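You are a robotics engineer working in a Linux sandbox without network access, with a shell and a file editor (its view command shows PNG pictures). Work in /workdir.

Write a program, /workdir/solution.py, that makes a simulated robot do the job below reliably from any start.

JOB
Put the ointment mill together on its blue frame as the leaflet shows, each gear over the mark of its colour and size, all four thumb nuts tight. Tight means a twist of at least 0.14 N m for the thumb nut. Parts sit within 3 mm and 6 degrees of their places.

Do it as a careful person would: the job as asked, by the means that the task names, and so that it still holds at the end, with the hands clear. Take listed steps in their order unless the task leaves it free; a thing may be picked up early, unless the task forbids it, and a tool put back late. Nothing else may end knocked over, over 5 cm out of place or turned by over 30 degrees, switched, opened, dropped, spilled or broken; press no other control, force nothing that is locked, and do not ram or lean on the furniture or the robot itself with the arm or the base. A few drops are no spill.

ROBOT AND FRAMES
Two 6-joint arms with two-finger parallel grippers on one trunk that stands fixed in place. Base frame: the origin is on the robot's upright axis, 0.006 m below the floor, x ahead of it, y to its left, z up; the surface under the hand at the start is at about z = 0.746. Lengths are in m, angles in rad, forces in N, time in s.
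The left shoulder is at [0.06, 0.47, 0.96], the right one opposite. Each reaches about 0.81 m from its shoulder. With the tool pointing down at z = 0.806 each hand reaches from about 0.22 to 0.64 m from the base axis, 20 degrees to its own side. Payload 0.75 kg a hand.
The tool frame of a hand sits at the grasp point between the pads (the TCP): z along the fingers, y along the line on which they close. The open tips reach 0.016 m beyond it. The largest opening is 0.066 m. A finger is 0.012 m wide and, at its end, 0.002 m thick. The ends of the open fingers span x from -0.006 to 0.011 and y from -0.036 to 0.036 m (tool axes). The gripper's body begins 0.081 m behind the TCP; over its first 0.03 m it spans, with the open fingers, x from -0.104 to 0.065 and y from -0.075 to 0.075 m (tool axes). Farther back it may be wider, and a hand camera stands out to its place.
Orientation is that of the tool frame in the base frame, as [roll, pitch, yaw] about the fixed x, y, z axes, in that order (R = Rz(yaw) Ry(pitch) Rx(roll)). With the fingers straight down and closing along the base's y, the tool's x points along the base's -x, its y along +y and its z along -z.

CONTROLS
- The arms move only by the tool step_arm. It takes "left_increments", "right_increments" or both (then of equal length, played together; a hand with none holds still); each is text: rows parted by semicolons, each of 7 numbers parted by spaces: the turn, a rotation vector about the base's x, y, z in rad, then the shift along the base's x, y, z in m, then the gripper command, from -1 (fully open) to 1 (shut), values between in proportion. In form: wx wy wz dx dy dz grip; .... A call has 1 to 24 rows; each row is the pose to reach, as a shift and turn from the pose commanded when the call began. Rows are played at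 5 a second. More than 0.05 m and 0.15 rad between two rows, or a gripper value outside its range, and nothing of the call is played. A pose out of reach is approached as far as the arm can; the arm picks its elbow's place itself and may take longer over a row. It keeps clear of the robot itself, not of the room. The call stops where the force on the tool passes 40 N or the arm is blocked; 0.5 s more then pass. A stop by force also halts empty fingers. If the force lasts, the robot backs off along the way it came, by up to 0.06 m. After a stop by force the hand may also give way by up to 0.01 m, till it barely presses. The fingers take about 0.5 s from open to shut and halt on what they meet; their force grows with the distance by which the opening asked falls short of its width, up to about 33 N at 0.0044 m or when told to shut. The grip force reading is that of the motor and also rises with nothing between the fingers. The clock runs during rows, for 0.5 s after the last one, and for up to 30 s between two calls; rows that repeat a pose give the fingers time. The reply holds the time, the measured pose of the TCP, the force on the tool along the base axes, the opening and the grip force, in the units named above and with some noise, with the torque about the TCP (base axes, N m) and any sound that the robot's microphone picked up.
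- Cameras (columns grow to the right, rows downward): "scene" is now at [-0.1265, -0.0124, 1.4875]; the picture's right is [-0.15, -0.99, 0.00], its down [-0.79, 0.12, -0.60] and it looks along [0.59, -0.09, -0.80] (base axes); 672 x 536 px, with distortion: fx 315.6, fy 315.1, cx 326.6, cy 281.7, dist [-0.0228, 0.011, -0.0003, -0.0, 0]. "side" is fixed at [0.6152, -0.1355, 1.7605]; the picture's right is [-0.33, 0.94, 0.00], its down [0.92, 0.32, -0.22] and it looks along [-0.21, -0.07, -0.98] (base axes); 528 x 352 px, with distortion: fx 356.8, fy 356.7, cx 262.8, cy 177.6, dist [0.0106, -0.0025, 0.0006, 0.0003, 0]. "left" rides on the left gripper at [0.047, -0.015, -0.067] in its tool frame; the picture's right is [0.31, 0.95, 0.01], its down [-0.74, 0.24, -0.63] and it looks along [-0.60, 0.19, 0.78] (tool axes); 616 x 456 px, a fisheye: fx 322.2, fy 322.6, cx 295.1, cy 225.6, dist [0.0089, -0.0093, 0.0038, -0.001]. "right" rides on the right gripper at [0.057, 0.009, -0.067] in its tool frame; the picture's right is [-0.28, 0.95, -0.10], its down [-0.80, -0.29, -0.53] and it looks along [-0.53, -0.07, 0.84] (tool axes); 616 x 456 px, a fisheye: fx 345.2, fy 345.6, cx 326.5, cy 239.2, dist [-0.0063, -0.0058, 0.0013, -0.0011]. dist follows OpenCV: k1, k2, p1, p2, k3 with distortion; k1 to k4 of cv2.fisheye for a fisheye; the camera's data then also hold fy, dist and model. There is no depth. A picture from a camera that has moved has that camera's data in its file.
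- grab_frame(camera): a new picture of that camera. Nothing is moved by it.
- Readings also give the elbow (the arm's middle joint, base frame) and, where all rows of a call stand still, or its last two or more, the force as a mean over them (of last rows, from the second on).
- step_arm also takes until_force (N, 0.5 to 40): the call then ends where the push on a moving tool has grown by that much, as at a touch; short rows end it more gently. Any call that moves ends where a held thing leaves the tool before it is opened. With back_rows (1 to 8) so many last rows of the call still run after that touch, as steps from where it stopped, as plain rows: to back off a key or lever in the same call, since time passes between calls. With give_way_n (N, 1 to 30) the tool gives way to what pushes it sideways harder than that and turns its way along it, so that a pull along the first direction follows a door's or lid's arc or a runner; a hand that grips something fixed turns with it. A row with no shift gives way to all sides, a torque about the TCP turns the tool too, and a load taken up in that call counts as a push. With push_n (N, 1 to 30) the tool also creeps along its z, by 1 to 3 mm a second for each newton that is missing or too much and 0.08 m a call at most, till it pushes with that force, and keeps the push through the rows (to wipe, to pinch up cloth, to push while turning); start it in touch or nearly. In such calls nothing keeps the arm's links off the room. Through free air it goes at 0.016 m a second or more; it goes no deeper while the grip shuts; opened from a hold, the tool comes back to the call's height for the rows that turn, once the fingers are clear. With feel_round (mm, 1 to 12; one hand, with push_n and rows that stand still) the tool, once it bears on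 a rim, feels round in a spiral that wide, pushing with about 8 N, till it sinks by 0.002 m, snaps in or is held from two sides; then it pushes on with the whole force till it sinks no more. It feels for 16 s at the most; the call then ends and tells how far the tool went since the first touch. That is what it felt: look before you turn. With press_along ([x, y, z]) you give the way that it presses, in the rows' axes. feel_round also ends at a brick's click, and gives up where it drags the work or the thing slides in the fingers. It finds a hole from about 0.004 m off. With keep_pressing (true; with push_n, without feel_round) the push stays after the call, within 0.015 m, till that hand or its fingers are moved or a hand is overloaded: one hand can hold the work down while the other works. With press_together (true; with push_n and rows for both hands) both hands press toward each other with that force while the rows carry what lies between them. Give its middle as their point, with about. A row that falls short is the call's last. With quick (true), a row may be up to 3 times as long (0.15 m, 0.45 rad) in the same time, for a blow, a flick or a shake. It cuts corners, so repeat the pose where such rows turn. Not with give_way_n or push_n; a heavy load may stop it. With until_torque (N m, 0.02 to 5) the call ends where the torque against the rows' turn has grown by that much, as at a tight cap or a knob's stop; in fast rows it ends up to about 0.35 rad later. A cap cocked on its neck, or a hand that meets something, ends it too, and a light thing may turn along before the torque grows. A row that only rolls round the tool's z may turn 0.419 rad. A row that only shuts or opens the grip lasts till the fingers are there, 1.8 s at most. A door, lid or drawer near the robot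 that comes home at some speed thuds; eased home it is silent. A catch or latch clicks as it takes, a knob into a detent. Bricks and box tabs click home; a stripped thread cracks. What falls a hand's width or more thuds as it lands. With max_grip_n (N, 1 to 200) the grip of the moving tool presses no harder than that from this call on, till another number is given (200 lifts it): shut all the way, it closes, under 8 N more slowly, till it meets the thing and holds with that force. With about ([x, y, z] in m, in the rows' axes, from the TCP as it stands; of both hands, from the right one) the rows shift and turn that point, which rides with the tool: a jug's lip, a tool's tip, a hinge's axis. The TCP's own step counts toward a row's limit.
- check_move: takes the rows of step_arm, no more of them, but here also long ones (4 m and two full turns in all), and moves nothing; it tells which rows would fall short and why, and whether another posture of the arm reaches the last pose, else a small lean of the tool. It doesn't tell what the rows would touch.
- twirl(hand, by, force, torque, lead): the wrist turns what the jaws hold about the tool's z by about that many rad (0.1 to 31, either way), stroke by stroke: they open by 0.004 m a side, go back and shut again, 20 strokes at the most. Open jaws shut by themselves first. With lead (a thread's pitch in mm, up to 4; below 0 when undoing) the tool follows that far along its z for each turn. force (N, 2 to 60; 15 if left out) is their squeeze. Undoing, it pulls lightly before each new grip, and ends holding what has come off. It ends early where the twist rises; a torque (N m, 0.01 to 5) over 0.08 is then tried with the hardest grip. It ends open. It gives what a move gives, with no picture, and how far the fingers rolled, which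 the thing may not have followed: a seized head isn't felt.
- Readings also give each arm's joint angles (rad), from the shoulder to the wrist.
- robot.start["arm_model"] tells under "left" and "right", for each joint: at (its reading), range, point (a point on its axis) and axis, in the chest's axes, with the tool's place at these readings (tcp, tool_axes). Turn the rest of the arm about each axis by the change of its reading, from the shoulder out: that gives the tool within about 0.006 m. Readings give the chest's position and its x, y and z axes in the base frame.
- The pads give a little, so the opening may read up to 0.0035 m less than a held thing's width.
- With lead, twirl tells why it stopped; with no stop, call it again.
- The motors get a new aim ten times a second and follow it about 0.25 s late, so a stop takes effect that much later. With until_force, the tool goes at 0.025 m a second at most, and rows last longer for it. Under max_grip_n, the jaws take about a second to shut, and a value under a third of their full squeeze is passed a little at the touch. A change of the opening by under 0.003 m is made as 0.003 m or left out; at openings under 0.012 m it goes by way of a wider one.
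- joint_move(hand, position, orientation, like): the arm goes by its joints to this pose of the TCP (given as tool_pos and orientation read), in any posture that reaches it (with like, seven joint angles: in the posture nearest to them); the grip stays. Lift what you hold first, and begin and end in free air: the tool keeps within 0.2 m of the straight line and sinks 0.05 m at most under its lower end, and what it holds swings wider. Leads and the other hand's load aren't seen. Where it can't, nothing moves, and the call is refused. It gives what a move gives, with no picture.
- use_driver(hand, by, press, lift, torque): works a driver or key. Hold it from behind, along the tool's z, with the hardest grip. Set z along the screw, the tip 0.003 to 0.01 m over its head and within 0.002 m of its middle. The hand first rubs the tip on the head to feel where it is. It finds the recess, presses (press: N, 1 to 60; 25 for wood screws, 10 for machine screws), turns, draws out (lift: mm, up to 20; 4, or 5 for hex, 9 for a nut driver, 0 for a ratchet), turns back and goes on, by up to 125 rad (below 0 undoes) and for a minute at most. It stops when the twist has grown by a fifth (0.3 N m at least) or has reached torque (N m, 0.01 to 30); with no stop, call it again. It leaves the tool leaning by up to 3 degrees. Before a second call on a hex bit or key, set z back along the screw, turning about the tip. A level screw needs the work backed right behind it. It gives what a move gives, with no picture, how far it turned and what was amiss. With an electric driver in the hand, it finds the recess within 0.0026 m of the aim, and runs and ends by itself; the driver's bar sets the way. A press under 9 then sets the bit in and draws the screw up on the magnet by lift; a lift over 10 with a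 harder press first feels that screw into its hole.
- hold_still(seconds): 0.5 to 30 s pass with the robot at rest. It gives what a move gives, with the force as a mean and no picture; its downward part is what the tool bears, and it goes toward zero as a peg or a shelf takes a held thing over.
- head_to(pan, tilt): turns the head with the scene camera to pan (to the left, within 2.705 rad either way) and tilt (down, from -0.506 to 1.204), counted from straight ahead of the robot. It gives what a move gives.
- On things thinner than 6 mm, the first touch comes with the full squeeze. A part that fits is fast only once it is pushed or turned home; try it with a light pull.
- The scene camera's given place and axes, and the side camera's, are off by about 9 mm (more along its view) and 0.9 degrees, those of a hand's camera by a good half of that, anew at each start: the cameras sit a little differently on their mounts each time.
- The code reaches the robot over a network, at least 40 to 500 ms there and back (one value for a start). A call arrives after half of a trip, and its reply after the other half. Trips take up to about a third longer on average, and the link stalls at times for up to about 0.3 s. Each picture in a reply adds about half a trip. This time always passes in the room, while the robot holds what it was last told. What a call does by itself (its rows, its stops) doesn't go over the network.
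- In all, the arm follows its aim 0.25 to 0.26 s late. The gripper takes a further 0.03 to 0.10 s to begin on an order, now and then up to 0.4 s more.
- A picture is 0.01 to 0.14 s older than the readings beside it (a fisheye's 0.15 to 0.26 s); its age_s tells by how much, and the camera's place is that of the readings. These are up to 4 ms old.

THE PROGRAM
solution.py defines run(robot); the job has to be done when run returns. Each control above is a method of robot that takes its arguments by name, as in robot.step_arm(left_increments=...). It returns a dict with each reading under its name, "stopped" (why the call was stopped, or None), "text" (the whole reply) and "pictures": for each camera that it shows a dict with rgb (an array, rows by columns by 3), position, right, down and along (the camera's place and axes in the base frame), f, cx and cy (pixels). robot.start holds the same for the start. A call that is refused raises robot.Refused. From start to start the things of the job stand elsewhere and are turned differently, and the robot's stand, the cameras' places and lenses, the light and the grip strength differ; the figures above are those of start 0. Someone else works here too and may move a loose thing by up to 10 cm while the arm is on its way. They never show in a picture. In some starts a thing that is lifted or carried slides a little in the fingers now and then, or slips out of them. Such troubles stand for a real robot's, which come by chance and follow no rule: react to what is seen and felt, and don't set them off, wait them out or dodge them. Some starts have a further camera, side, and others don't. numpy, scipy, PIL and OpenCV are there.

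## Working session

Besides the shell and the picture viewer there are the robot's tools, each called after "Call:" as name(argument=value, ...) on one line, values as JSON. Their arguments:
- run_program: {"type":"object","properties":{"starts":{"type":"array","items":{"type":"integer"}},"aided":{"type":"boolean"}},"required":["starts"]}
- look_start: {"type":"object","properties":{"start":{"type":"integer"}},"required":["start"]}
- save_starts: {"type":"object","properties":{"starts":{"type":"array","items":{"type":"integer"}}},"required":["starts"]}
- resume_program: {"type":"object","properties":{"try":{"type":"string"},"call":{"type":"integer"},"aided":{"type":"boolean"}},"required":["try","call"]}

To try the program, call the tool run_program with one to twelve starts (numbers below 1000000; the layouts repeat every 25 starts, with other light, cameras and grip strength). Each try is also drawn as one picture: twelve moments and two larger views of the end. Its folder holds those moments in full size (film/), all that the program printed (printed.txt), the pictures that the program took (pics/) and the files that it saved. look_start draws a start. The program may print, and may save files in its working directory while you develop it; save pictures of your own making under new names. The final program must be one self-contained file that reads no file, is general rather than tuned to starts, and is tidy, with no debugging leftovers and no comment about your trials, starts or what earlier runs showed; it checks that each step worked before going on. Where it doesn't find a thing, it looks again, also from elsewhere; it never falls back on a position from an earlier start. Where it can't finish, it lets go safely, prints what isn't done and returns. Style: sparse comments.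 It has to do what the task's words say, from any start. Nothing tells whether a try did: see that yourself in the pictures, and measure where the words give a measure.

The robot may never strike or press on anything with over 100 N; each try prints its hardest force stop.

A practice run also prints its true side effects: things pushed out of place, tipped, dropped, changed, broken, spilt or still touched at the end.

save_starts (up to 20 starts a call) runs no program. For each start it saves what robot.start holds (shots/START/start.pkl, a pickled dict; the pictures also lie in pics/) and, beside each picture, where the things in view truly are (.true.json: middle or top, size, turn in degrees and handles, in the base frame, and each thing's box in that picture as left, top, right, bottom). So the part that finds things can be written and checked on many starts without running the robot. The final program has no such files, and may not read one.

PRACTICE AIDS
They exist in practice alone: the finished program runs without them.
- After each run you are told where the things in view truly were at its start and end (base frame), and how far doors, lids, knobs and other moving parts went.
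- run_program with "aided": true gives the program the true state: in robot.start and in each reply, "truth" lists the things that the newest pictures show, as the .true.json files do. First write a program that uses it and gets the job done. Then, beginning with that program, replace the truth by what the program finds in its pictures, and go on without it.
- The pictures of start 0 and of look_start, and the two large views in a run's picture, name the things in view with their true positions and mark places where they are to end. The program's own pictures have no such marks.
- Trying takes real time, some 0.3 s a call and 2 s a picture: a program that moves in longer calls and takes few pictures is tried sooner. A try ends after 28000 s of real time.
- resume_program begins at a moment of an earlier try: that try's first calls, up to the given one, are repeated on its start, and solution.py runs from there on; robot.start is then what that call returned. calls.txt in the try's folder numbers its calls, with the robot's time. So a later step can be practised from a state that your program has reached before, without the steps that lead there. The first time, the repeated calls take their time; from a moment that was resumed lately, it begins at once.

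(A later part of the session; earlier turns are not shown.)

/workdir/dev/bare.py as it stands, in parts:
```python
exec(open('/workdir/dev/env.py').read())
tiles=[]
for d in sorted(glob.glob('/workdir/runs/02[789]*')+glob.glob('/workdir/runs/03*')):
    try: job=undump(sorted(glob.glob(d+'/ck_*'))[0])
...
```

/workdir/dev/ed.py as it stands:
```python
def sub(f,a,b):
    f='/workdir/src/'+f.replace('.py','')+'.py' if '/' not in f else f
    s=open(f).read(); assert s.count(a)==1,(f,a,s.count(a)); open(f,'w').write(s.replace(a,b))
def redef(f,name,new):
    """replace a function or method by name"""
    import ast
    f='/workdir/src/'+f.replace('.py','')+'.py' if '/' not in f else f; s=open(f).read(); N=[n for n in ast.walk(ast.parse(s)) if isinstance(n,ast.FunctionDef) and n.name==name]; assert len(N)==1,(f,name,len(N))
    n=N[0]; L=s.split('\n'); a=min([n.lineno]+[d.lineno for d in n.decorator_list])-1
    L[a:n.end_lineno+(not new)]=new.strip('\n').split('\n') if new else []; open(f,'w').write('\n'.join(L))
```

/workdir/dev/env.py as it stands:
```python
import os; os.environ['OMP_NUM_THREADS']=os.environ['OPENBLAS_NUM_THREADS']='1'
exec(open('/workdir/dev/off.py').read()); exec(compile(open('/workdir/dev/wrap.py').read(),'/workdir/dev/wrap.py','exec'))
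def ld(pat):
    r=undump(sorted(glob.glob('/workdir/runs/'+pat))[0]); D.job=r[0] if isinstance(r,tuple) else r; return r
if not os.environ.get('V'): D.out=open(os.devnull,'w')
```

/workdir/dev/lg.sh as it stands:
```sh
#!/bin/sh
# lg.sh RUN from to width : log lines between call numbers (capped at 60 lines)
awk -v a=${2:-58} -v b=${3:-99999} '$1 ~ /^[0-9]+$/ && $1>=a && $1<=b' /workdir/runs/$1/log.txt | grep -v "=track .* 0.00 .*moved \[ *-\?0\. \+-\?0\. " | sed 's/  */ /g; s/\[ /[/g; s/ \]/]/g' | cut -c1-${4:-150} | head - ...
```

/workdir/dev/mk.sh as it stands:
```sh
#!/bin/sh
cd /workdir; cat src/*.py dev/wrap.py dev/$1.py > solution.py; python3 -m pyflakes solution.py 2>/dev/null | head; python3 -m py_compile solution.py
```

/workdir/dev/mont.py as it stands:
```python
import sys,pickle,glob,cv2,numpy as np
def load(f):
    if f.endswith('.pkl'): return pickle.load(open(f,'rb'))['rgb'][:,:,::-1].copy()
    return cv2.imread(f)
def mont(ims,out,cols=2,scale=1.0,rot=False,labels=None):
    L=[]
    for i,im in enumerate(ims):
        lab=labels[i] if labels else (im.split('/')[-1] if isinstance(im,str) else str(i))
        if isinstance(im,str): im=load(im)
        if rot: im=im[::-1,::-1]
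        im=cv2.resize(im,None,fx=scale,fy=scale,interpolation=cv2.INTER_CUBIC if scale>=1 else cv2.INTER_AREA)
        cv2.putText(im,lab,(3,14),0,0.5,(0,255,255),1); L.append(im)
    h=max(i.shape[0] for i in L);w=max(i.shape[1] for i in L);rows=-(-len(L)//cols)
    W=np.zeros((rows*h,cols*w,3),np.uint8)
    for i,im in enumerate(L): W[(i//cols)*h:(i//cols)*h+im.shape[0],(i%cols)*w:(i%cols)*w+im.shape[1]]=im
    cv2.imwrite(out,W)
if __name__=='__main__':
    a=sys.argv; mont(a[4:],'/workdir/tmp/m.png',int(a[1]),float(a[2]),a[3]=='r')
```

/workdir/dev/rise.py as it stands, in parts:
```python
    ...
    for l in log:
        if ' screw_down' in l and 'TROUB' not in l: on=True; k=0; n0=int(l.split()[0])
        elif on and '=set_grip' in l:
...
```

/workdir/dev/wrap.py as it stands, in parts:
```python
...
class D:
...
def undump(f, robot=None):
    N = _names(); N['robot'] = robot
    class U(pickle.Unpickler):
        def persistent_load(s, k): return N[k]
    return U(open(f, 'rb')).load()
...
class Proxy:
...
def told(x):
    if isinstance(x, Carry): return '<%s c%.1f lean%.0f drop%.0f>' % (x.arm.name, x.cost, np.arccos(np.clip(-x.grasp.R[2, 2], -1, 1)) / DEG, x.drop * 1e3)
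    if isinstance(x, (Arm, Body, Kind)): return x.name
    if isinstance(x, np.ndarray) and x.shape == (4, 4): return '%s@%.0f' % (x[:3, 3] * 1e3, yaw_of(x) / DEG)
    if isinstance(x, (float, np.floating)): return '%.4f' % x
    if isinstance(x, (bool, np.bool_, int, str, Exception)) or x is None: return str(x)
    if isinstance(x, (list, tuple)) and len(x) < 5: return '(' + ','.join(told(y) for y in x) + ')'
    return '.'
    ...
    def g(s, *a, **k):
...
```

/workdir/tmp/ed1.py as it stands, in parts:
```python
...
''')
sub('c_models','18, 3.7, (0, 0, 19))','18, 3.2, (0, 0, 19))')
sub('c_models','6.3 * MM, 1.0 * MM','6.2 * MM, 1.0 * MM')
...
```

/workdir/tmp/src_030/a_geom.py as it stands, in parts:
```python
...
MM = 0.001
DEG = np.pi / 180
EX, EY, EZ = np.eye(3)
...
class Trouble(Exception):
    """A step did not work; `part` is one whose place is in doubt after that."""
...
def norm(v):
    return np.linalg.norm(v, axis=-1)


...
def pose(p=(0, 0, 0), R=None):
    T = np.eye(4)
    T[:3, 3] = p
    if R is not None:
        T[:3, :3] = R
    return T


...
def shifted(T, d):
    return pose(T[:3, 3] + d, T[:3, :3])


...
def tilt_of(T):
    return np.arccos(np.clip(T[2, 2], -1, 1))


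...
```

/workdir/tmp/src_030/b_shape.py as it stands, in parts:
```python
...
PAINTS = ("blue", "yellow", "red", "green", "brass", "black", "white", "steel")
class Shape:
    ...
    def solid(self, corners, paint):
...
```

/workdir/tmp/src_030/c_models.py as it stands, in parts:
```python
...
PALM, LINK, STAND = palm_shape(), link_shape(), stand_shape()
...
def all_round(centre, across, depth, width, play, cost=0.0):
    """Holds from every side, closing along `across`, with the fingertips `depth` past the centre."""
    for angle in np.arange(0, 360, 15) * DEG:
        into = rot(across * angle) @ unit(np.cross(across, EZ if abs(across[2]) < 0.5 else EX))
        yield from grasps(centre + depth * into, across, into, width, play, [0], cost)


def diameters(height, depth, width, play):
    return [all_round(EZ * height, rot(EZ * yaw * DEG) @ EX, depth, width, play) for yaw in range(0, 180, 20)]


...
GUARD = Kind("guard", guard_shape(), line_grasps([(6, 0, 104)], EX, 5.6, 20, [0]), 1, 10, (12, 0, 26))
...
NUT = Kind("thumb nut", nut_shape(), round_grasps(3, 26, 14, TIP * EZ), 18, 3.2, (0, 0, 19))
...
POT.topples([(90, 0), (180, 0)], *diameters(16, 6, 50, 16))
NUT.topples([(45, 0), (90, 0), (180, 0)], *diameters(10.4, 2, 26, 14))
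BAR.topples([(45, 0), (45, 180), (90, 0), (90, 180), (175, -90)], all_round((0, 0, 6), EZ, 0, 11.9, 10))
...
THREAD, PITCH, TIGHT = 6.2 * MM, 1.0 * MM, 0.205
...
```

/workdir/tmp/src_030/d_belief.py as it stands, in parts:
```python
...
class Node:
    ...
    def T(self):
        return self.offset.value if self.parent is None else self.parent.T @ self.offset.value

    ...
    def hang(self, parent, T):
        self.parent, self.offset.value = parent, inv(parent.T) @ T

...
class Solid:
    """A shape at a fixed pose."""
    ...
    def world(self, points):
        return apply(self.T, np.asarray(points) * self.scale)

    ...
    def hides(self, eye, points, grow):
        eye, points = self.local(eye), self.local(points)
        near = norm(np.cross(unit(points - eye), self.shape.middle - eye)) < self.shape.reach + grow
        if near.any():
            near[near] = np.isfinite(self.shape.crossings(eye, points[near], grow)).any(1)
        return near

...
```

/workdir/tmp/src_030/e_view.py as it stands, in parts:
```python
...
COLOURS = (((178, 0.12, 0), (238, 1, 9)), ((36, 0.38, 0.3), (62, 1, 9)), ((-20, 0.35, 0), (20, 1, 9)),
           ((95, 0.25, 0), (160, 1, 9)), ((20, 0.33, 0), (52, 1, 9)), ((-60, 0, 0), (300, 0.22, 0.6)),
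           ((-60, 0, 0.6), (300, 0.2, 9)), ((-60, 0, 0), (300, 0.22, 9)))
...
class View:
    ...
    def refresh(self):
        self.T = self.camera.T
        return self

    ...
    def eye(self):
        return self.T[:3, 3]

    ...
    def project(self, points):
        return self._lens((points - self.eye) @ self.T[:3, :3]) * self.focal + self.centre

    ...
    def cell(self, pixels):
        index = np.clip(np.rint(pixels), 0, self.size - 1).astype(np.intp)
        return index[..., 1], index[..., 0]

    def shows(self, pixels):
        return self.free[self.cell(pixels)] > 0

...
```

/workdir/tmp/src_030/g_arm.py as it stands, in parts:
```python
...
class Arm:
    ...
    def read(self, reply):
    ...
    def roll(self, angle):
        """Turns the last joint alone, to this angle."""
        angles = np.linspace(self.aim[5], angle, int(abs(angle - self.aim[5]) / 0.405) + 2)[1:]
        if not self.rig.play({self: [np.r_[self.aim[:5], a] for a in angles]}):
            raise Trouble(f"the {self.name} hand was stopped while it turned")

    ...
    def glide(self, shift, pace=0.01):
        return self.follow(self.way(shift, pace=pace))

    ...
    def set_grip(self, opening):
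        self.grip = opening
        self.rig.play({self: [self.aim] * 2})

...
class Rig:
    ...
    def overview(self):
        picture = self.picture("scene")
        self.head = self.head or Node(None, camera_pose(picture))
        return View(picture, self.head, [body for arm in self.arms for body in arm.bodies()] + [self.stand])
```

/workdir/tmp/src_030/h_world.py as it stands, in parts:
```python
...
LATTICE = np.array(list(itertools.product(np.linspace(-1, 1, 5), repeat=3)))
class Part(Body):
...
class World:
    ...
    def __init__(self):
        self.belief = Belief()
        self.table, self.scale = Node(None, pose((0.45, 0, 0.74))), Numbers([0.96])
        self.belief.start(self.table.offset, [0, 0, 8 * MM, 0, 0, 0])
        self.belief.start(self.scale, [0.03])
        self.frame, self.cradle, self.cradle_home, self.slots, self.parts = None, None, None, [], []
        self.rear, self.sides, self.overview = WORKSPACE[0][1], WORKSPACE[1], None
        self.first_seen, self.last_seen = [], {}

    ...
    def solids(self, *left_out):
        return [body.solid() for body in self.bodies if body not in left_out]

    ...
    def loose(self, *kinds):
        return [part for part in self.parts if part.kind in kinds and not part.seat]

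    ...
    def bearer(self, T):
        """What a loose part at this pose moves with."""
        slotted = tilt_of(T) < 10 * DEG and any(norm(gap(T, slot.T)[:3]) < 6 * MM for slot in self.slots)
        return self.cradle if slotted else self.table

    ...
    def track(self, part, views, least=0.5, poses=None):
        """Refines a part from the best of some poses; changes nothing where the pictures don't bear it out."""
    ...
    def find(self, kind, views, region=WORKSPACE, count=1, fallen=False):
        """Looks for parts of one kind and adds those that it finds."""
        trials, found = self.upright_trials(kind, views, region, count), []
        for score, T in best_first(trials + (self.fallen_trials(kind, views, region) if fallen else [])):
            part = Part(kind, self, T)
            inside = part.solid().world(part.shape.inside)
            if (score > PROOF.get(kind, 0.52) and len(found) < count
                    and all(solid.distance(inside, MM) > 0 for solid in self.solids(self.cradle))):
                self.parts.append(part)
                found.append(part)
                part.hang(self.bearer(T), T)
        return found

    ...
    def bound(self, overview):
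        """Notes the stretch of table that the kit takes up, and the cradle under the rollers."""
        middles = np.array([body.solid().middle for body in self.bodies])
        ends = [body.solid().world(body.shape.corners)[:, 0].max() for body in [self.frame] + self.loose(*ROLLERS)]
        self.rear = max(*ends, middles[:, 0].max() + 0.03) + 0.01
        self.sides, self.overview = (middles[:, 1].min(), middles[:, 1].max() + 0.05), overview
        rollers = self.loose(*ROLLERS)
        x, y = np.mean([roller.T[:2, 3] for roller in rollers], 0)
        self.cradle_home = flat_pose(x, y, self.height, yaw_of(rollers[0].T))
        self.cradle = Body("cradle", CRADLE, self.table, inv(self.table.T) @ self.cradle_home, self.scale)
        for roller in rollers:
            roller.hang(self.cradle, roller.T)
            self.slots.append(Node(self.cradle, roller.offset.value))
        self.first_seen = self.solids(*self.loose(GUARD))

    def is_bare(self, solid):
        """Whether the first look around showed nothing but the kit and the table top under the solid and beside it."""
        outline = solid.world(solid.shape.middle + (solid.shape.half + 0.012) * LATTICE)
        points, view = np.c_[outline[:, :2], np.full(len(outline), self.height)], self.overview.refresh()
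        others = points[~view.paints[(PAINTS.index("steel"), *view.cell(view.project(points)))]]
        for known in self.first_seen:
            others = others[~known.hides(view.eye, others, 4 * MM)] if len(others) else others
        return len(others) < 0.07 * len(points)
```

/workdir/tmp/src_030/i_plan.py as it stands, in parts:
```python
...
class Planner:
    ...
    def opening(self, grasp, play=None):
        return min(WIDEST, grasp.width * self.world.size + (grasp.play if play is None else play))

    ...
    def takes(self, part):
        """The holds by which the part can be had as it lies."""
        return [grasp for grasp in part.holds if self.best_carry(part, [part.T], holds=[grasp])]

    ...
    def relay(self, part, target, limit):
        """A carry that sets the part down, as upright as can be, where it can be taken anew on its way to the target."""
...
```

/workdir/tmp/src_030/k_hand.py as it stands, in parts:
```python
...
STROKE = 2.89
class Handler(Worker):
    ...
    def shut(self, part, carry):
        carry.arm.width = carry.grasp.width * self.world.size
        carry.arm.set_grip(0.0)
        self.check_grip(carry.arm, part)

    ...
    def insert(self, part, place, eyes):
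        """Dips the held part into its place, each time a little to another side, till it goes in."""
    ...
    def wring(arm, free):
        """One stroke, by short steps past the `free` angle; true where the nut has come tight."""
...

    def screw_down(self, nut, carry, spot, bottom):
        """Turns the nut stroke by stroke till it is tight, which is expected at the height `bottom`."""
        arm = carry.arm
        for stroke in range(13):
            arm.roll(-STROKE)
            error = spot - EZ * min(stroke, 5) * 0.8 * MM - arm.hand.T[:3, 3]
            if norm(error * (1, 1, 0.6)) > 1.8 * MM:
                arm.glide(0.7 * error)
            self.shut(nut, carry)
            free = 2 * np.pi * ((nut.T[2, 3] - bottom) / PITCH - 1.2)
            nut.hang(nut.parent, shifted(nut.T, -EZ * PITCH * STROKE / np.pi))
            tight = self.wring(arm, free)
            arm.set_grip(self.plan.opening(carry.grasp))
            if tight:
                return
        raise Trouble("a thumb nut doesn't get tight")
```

View /workdir/tmp/m.png

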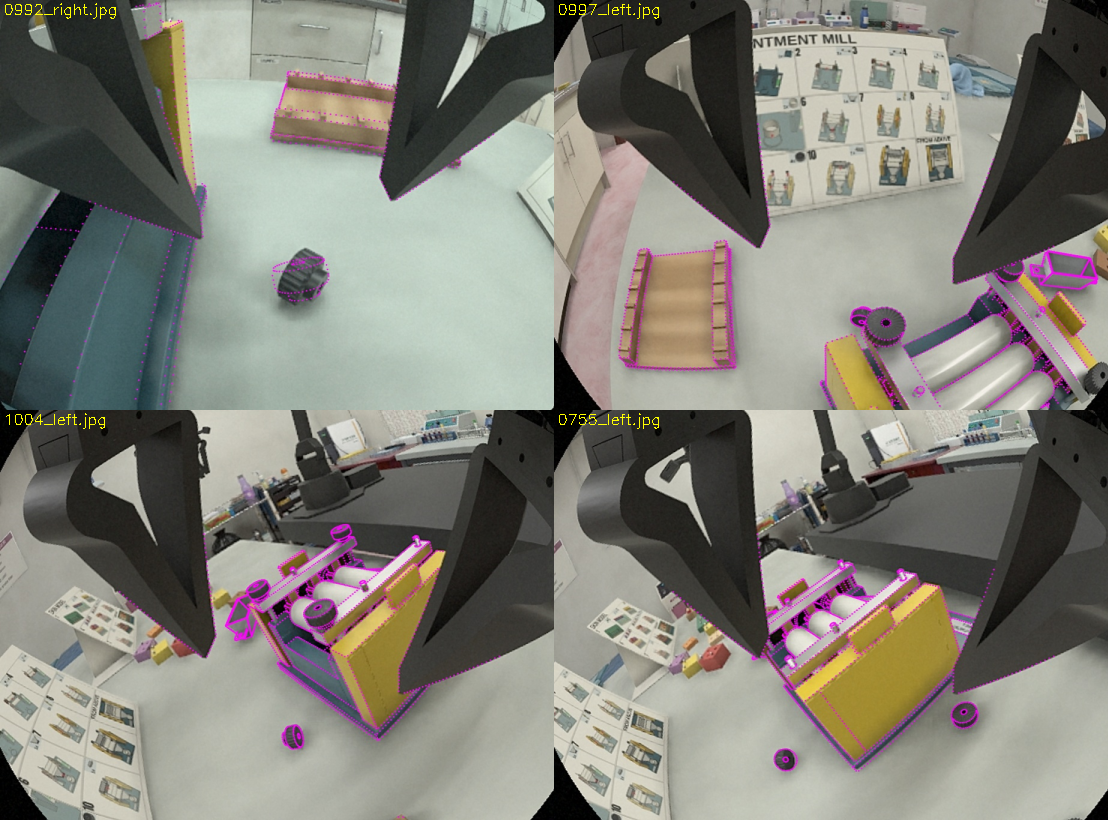

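```bash
cd /workdir && cat > tmp/ed3.py <<'E'
import sys; sys.path.insert(0,'/workdir/dev')
from ed import sub, redef
sub('h_world','''        self.first_seen = self.solids(*self.loose(GUARD))
''','''        self.first_seen = self.solids(*self.loose(GUARD)) + [Solid(STAND, np.eye(4))]
        between = itertools.product(np.linspace(0.25, 0.5, 20), np.linspace(*self.sides, 40), [self.height])
        self.table_colour = np.median(overview.refresh().colours(np.array(list(between))), 0)
''')
sub('h_world','middles[:, 1].max() + 0.05)','middles[:, 1].max() + 0.03)')
sub('h_world','self.first_seen, self.last_seen = [], {}','self.table_colour, self.first_seen, self.last_seen = None, [], {}')
redef('h_world','is_bare','''
    def is_bare(self, solid):
        """Whether the first look around showed nothing but the kit and the table top under the solid and beside it."""
        outline = solid.world(solid.shape.middle + (solid.shape.half + 0.022) * LATTICE)
        points, view = np.c_[outline[:, :2], np.full(len(outline), self.height)], self.overview.refresh()
        others = points[np.ptp(np.log(view.colours(points) / self.table_colour), axis=1) > 0.09]
        for known in self.first_seen:
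            others = others[~known.hides(view.eye, others, 6 * MM)] if len(others) else others
        return len(others) < 0.07 * len(points)
''')
sub('e_view','''    def shows(self, pixels):
''','''    def colours(self, points):
        around = self.project(points) + np.array(list(itertools.product((-1, 0, 1), repeat=2)))[:, None]
        return self.rgb[self.cell(around)].mean(0) + 1

    def shows(self, pixels):
''')
sub('c_models','*diameters(10.4, 2, 26, 14))','*diameters(10.4, 1.5, 26, 14), all_round(EZ * 8.1, EZ, 3, 16.2, 14, 1))')
sub('h_world','''            part = Part(kind, self, T)
            inside =''','''            part = Part(kind, self, T)
            part.hang(self.bearer(T), shifted(T, EZ * max(0, self.height - part.solid().bottom)))
            inside =''')
sub('h_world','''                part.hang(self.bearer(T), T)
''','')
redef('k_hand','screw_down','''
    def screw_down(self, nut, carry, spot, bottom):
        """Turns the nut stroke by stroke till it is tight, which is expected at the height `bottom`."""
        arm = carry.arm
        for stroke in range(13):
            arm.roll(-STROKE)
            error = spot - EZ * min(stroke, 5) * 0.8 * MM - arm.hand.T[:3, 3]
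            # Until the nut has caught its thread, a rising hand would take it off the stud.
            error[2] = error[2] if stroke else min(error[2], 0)
            if norm(error * (1, 1, 0.6)) > 1.8 * MM:
                arm.glide(0.7 * error)
            self.shut(nut, carry)
            level = arm.hand.T[2, 3]
            if not stroke:
                arm.glide(-EZ * 2 * MM)
            free = 2 * np.pi * ((nut.T[2, 3] - bottom) / PITCH - 1.2)
            nut.hang(nut.parent, shifted(nut.T, -EZ * PITCH * STROKE / np.pi))
            tight = self.wring(arm, free)
            for _ in range(0 if stroke else 4):
                if arm.hand.T[2, 3] > level + 0.8 * MM:
                    arm.glide(-EZ * 3 * MM)
            arm.set_grip(self.plan.opening(carry.grasp))
            if tight:
                return
        raise Trouble("a thumb nut doesn't get tight")
''')
E
python3 tmp/ed3.py; cat > tmp/t.py <<'E'
exec(open('/workdir/dev/env.py').read())
def patch(w):
    w.first_seen=w.first_seen+[Solid(STAND,np.eye(4))]; w.sides=(w.sides[0],w.sides[1]-.02)
    between = itertools.product(np.linspace(0.25, 0.5, 20), np.linspace(*w.sides, 40), [w.height])
    w.table_colour = np.median(w.overview.refresh().colours(np.array(list(between))), 0)
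job,a,k=ld('030_start233/st/1004_relay*'); t=time.time(); p=a[0]; w=job.world; pl=job.plan; patch(w)
p.hang(w.table,shifted(p.T,EZ*max(0,w.height-p.solid().bottom)))
c=pl.relay(*a); print([round(g.width*1e3) for g in pl.takes(p)],told(c),c and tilt_of(c.target)/DEG,time.time()-t)
tiles=[]
for d in sorted(glob.glob('/workdir/runs/02[789]*')+glob.glob('/workdir/runs/03*'))[8:]:
    job=undump(sorted(glob.glob(d+'/ck_*'))[0]); w=job.world; v=w.overview.refresh(); patch(w)
    X,Y=np.meshgrid(np.arange(0.62,0.16,-0.003),np.arange(0.45,-0.55,-0.003),indexing='ij')
    im=v.colours(np.c_[X.ravel(),Y.ravel(),np.full(X.size,w.height)]).reshape(*X.shape,3)[:,:,::-1].clip(0,255).astype(np.uint8).copy()
    for x,y in itertools.product(np.arange(0.22, 0.56, 0.02), np.arange(*w.sides, 0.02)):
        ok=w.is_bare(Solid(NUT.shape,pose((x,y,w.height)))); cv2.circle(im,(int((.45-y)/.003),int((.62-x)/.003)),1,(0,160,0) if ok else (0,0,255),-1)
    tiles.append(im)
while len(tiles)%4: tiles.append(tiles[0]*0)
cv2.imwrite('/workdir/tmp/m.png',np.vstack([np.hstack(tiles[i:i+4]) for i in range(0,len(tiles),4)]))
E
python3 tmp/t.py; dev/lg.sh 030_start226 786 800 150 400 | grep -v "=track [a-z ]* 0.[0-3]\|best_carry" | head -14;  dev/lg.sh 030_start226 1022 1040 150 400 | grep -v "=track [a-z ]* 0.[1-3]\|best_carry" | awk '{c[$1]++; if (c[$1]<4 || /=find/) print}' | head -18; dev/lg.sh 030_start224 380 396 150 400 | grep "=find\|=travel"
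```

```text
[] None None 0.8238170146942139
 787 1037 =follow_mill True ['0.79/454'] [0.4 -0.2 0.2 -0. -0.1 0.1] 
 787 1037 =track thumb nut 0.67 ['0.74/63'] moved [0.1 -0.1 0. 0. 0.3 -0.] 
 787 1037 misfit thumb nut 0.09 [0.1 -0.1 0.1 -0. 0.4 -0.]
 787 1037 install thumb nut (-62,100,130.8000,0)
 787 1037 search_table thumb nut
 787 1037 misfit thumb nut 63.34 [8.5 121. -120.6 0. -0. -6.8]
 787 1037 pick thumb nut <left c0.3 lean20 drop0>
 787 1037 reach_for thumb nut <left c0.3 lean20 drop0>
 788 1041 =travel left [334.3 70.7 808.]@-90 [-4.4 3.2 6.7 1.2 1. -0.2]
 790 1042 TROUBLE sight the thumb nut is not where it was
 790 1042 recover the thumb nut is not where it was
 790 1042 let_go left
 790 1042 let_go right
 790 1042 regain thumb nut
1022 1366 =track thumb nut 0.71 ['0.77/66', 'p1.00', '0.39/86', 'p0.87'] moved [1.3 0.4 0.2 -0. -0. 0.] 
1026 1371 =settle True 4 [0.5 -0.1 -2.8 0.2 0.4 -0.1] b [1 -27 -4 -4 0 2] q3 1.01
1028 1372 TROUBLE sight the thumb nut is not where it was
1028 1372 recover the thumb nut is not where it was
1028 1372 let_go left
1029 1374 let_go right
1029 1374 regain thumb nut
1029 1374 search_table thumb nut
1030 1377 =travel right [330. -450. 1060.]@0 [3.9 2.4 -0.8 -0.2 0.9 -0.1]
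1031 1381 =travel left [296.9 101.1 991.3]@-30 [0.8 -0.9 -4.6 1.7 1.1 0.]
1034 1386 =travel left [268.4 2.3 983.5]@-92 [-1.1 3.2 3.8 1. 0.6 -0.2]
1038 1394 =travel left [370. 205.7 958.7]@7 [-0.5 0.4 -2.4 1. 1.5 -0.2]
1040 1396 =track thumb nut 0.88 ['0.91/180', 'p0.95', '0.66/234', 'p0.96'] moved [-0.6 -0.2 -0.2 0. -0. 0.] 
1040 1396 =track thumb nut 0.88 ['0.91/180', 'p0.95', '0.66/233', 'p0.94'] moved [-0.6 -0.2 -0.2 0. -0. 0.] 
1040 1396 =track thumb nut 0.68 ['0.72/172', 'p0.97'] moved [-1.5 0.1 -2.1 0. 1.4 -1.4] 
1040 1396 =find thumb nut [388.5 40. 738.8]@0
 384 611 =travel left [282.6 152.4 812.7]@45 [-1. -0.4 7. 0.4 0. -0.3]
 387 615 =travel left [263.2 187.2 937.7]@-45 [-4.1 3.3 -6.5 1.6 1. -0.7]
 390 620 =travel left [103.5 224.9 948.9]@-112 [-0.7 -0.1 0.9 0.7 0.1 0.3]
 394 628 =travel left [272.3 331.8 959.8]@7 [-2.5 -0.2 0.4 0.5 0.9 -0.3]
 396 630 =find pot [291.8 215.8 732.7]@0
```

View /workdir/tmp/m.png

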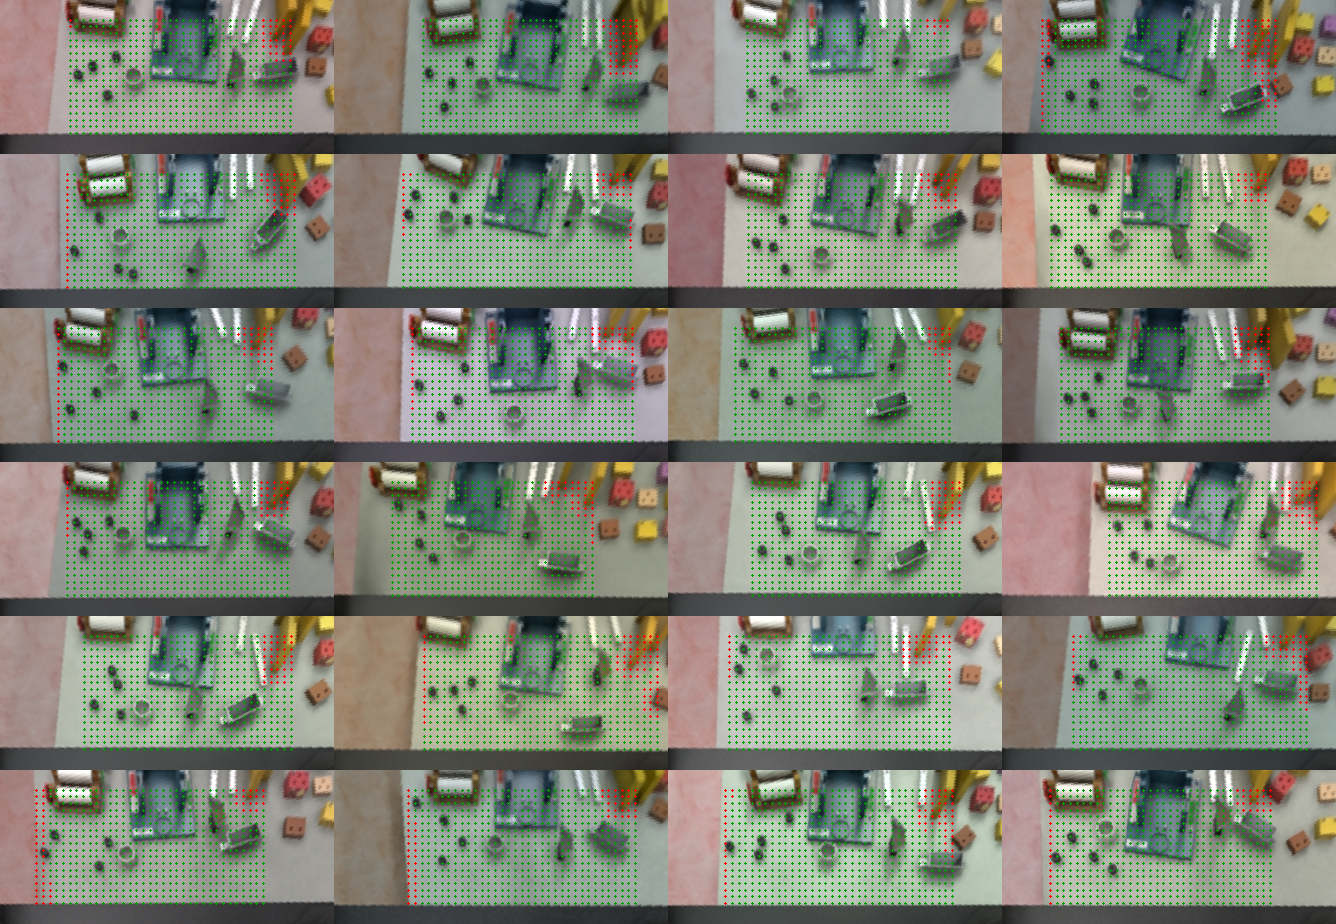

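```bash
cd /workdir && dev/lg.sh 030_start226 1018 1022 150 40 | grep "=travel";  dev/lg.sh 030_start226 800 802 150 400 | grep "=find"; dev/lg.sh 030_start224 490 552 170 400 | grep "=track guard\|TROUBLE\|pick" | head -14; grep "=find guard" runs/030_start224/log.txt; python3 dev/mont.py 2 0.6 n runs/030_start226/ov/0790_* runs/030_start226/ov/1022_* runs/030_start226/ov/1028_* runs/030_start224/ov/0493_*
```

```text
1020 1365 =travel left [391.7 44.2 808.]@-130 [-2.8 -0.4 9.1 0.5 0. -0.1]
 801 1062 =find thumb nut [388.3 40.1 738.8]@0
 490 767 pick guard <right c0.4 lean16 drop0>
 493 773 =track guard 0.73 ['0.76/109', 'p1.00', '0.77/109', 'p0.97'] moved [-1. 0.3 -0.4 -0.1 -0.1 179.9] 
 493 773 TROUBLE sight the guard lies another way round
 493 773 pick guard <right c0.4 lean24 drop0>
 496 778 =track guard 0.74 ['0.78/113', 'p0.80', '0.52/112', 'p0.46'] moved [-0.6 0.6 -0.5 0. 0.1 -0.] 
 499 780 =track guard 0.75 ['0.79/110', 'p0.84', '0.50/110', 'p0.56'] moved [-0.3 0.1 -0. -0. 0. 0.] 
 506 789 =track guard 0.67 ['0.72/77'] moved [0.4 0.2 -0.5 -0. -0. -0.2] 
 514 812 =track guard 0.77 ['0.79/266'] moved [1.8 0.1 -0.7 0.1 -0. 0.1] 
 519 818 =track guard 0.78 ['0.79/272'] moved [-0.4 -0. 0. -0. 0.1 -0.] 
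 531 831 =track guard 0.77 ['0.79/272'] moved [-0. -0.7 0.2 -0.4 0. 0.2] 
 537 839 =track guard 0.77 ['0.79/336'] moved [0.6 0.1 0.4 0.3 0.2 -0.2] 
 537 839 pick guard <right c0.3 lean0 drop0>
 541 849 =track guard 0.74 ['0.78/97', 'p1.00', '0.76/96', 'p1.00'] moved [0.4 -0.1 -0.3 -0. 0. -0.1] 
 544 852 =track guard 0.75 ['0.73/89', 'p1.00', '0.80/84', 'p1.00'] moved [-0.4 -0.4 -0.4 0.1 -0. -179.9] 
  59   110  =find guard [ 529.2 -375.1  732.7]@-94 [ 614.9 -423.6  732.6]@106
```

View /workdir/tmp/m.png

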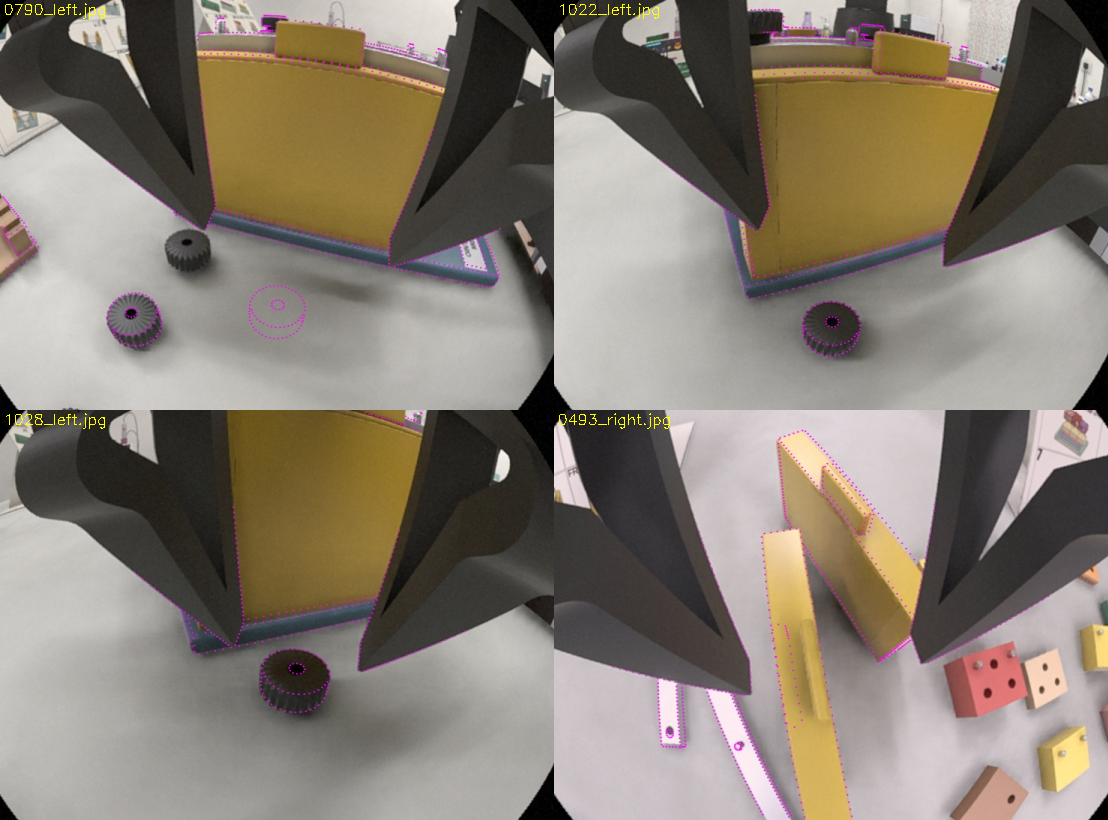

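```bash
cd /workdir && cat > dev/twinm.py <<'E'
import re,glob,sys,numpy as np,collections
R=collections.defaultdict(list)
for d in sorted(sum((glob.glob('/workdir/runs/'+a+'*') for a in sys.argv[1:]),[])):
    log=open(d+'/log.txt').read().split('\n'); c=collections.Counter(l.split()[0] for l in log if '=track' in l)
    for l in log:
        m=re.search(r"=track ([a-z ]+) [\d.]+ \[(.*?)\] moved",l)
        if m and c[l.split()[0]]==1:
            s=[float(x) for x in re.findall(r"'([\d.]+)/",m[2])]
            if len(s)==2 and max(s)>.5:
                R[m[1]].append(s[0]-s[1])
                if s[0]-s[1]<0.03: print(d[-12:],l.split()[0],m[1],s)
for k,v in R.items(): print(k,len(v),np.round(np.percentile(v,[0,2,5,25,50]),2))
E
python3 dev/twinm.py "02[2-9]" 030; grep -n "PAINTS =" src/*.py
```

```text
s/022_start3 637 clamp bar [0.69, 0.67]
s/022_start3 683 clamp bar [0.61, 0.6]
/023_start11 720 clamp bar [0.61, 0.6]
s/023_start5 600 clamp bar [0.69, 0.66]
s/026_start1 777 clamp bar [0.69, 0.66]
/026_start17 1254 guard [0.54, 0.61]
s/026_start2 812 guard [0.83, 0.82]
/026_start24 725 clamp bar [0.82, 0.79]
027_start210 660 clamp bar [0.83, 0.8]
028_start214 424 guard [0.84, 0.81]
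028_start214 427 guard [0.84, 0.81]
028_start217 605 clamp bar [0.86, 0.84]
028_start229 769 clamp bar [0.7, 0.67]
029_start221 521 clamp bar [0.59, 0.57]
030_start224 493 guard [0.76, 0.77]
030_start224 541 guard [0.78, 0.76]
030_start224 544 guard [0.73, 0.8]
030_start228 811 clamp bar [0.67, 0.72]
guard 253 [-0.07  0.03  0.06  0.17  0.21]
clamp bar 235 [-0.05  0.02  0.03  0.04  0.05]
thumb nut 182 [0.16 0.24 0.25 0.3  0.34]
src/b_shape.py:3:PAINTS = ("blue", "yellow", "red", "green", "brass", "black", "white", "steel")
```

```bash
cd /workdir && cat > tmp/ed4.py <<'E'
import sys; sys.path.insert(0,'/workdir/dev')
from ed import sub, redef
sub('h_world','''least=0.5, poses=None):''','''least=0.5, poses=None, lead=0.0):''')
sub('h_world','''            if score > best:
''','''            if score > best + (lead if after else 0):
''')
sub('k_hand','0.45, twins):','0.45, twins, 0.02):')
sub('e_view','''        return np.array([cv2.inRange(''','''        # Dark faces take on the tint of what stands beside them.
        hsv[..., 1] *= np.minimum(1, (hsv[..., 2] / 0.36) ** 2)
        return np.array([cv2.inRange(''') if 0 else None
sub('e_view','''        return np.array([cv2.inRange(hsv, np.array(low, float), np.array(high, float)) > 0 for low, high in COLOURS])
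''','''        paints = np.array([cv2.inRange(hsv, np.array(low, float), np.array(high, float)) > 0 for low, high in COLOURS])
        # In the shade, black takes on the tint of what stands beside it.
        paints[PAINTS.index("black")] |= (hsv[..., 1] < 0.55) & (hsv[..., 2] < 0.35)
        return paints
''')
E
python3 tmp/ed4.py; cat > tmp/t.py <<'E'
exec(open('/workdir/dev/env.py').read())
job,a,k=ld('030_start226/st/1028_track*'); print(job.world.track(*a),D.shares)
E
python3 tmp/t.py; cat dev/surv.py | head -30
```

```text
0.6916471812761998 ['0.75/67', 'p0.87', '0.35/85', 'p0.95']
# offline: redo the survey's search and print true / false scores.  surv.py RUN...
exec(open('/workdir/dev/env.py').read())
for run_ in sys.argv[1:]:
    try: job,a,k=ld(run_+'/st/00[56]?_find.pkl')
    except Exception as e: print(run_,'ERR',e); continue
    w=job.world; w.__dict__.setdefault('last_seen',{}); w.__dict__.setdefault('slots',[]); views=a[1]; w.parts=[]; t=time.time(); out={}
    ut=w.upright_trials
    def f(kind,*a):
        r=ut(kind,*a); out[kind.name]=[(s,T) for s,T in r]; return r
    w.upright_trials=f
    for kd in KIT: w.find(kd,views,count=job.missing(kd))
    pickle.dump((out,[(p.name,p.T) for p in w.parts]),open('/workdir/tmp/surv_%s.pkl'%run_,'wb'))
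    print(run_,len(w.parts),'cpu',round(time.time()-t),flush=True)
```

```bash
cd /workdir && grep -n "bound\|is_bare\|overview" dev/fake.py | cut -c1-220; (timeout 500 python3 dev/fake.py "[24,6]" 2>&1 | tail -8 | cut -c1-200); dev/mk.sh s1; rm -rf tmp/src_031; cp -r src tmp/src_031; grep -l "held thing left" runs/02[1-5]*/log.txt runs/02[7-9]*/log.txt runs/03*/log.txt | tr '\n' ' '
```

```text
38:        w.scale.value=real.scale.value; w.table.offset.value=real.table.T; w.frame=Part(FRAME,w,real.frame.T); w.parts=[Part(p.kind,w,p.T if p.T[0,3]<.71 or p.kind is not BAR else flat_pose(.602,-.177,w.height,-86*DEG
39:    else: w.bound(View(pic['scene'],Node(None,shifted(camera_pose(pic['scene']),(dx,dy,0)))))
24 [6, 6] [305. -40. 730.]@-90 ['chute', 'pot'] [304.1 -41.2 730. ]@-91 [-90.8  61.1] gap 65 [] sim 862 cpu 54
6 [6, 6] [305. -80. 740.]@-90 ['chute', 'pot'] [306.3 -79.3 740. ]@-89 [-113.6   20.3] gap 22 [] sim 945 cpu 51
runs/021_start14/log.txt runs/023_start0/log.txt runs/024_start17/log.txt runs/024_start18/log.txt runs/025_start1/log.txt runs/025_start20/log.txt runs/025_start6/log.txt runs/027_start204/log.txt runs/027_start206/log.txt runs/028_start211/log.txt runs/028_start229/log.txt runs/030_start228/log.txt 
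```

```bash
cd /workdir && (python3 dev/fake.py "[0,1,2,3,4,5,7,8,9,10,11]" > tmp/f1.txt 2>&1 & python3 dev/fake.py "range(12,24)" > tmp/f2.txt 2>&1; wait); cut -c1-130 tmp/f1.txt tmp/f2.txt
```

```text
Still running in the background as job /tmp/bash_jobs.1000/d85c071f9052 (pid 21476).
```

```bash
cd /workdir && cat tmp/f1.txt tmp/f2.txt | sed 's/\[[-0-9. ]*\]@-[0-9]*//g' | cut -c1-110
```

```text
0 [6, 6]  ['pot']  [-62.2  19.8] gap 26 [] sim 937 cpu 54
1 [6, 6]  ['pot', 'thumb nut']  [-89.6  60.5] gap 87 [] sim 853 cpu 52
2 [6, 6]  ['chute']  [-100.4   18.8] gap 41 [] sim 930 cpu 57
3 [6, 6]  ['pot']  [-94.7  59.1] gap 49 [] sim 984 cpu 56
4 [6, 6]  ['chute', 'pot']  [-55.9  19.7] gap 82 [] sim 846 cpu 59
5 [6, 6]  ['pot']  [0. 0.] gap 90 [] sim 785 cpu 48
7 [6, 6]  ['pot']  [-64.5  19.5] gap 55 [] sim 816 cpu 44
8 [6, 6]  []  [-24.8  18.6] gap 75 [] sim 755 cpu 50
9 [6, 6]  ['pot', 'thumb nut', 'thumb nut']  [-48.7  19.9] gap 45 [] sim 976 cpu 70
10 [6, 6]  ['pot', 'thumb nut', 'thumb nut']  [-35.1  21.1] gap 46 [] sim 941 cpu 52
11 [6, 6]  []  [-86.   20.8] gap 90 [] sim 874 cpu 58
12 [6, 6]  ['pot']  [-49.3  39.3] gap 39 [] sim 837 cpu 47
13 [6, 6]  []  [-55.8  41.4] gap 90 [] sim 788 cpu 47
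14 [6, 6]  ['pot']  [0. 0.] gap 53 [] sim 948 cpu 53
15 [6, 6]  ['chute']  [-30.4  20.6] gap 52 [] sim 851 cpu 56
16 [6, 6]  []  [-109.4   60.4] gap 73 [] sim 892 cpu 50
17 [6, 6]  ['pot']  [-32.6  19.9] gap 61 [] sim 851 cpu 58
18 [6, 6]  ['chute']  [-40.8  40.7] gap 90 [] sim 827 cpu 47
19 [6, 6]  ['pot']  [-79.2  19.5] gap 54 [] sim 851 cpu 46
20 [6, 6]  ['hopper', 'pot']  [-64.9  20.4] gap 46 [] sim 839 cpu 53
21 [6, 6]  ['chute', 'pot']  [-20.6  19.8] gap 61 [] sim 870 cpu 56
22 [6, 6]  []  [-59.5  18.8] gap 90 [] sim 830 cpu 41
23 [6, 6]  ['pot']  [-20.5  20.7] gap 90 [] sim 849 cpu 50
```

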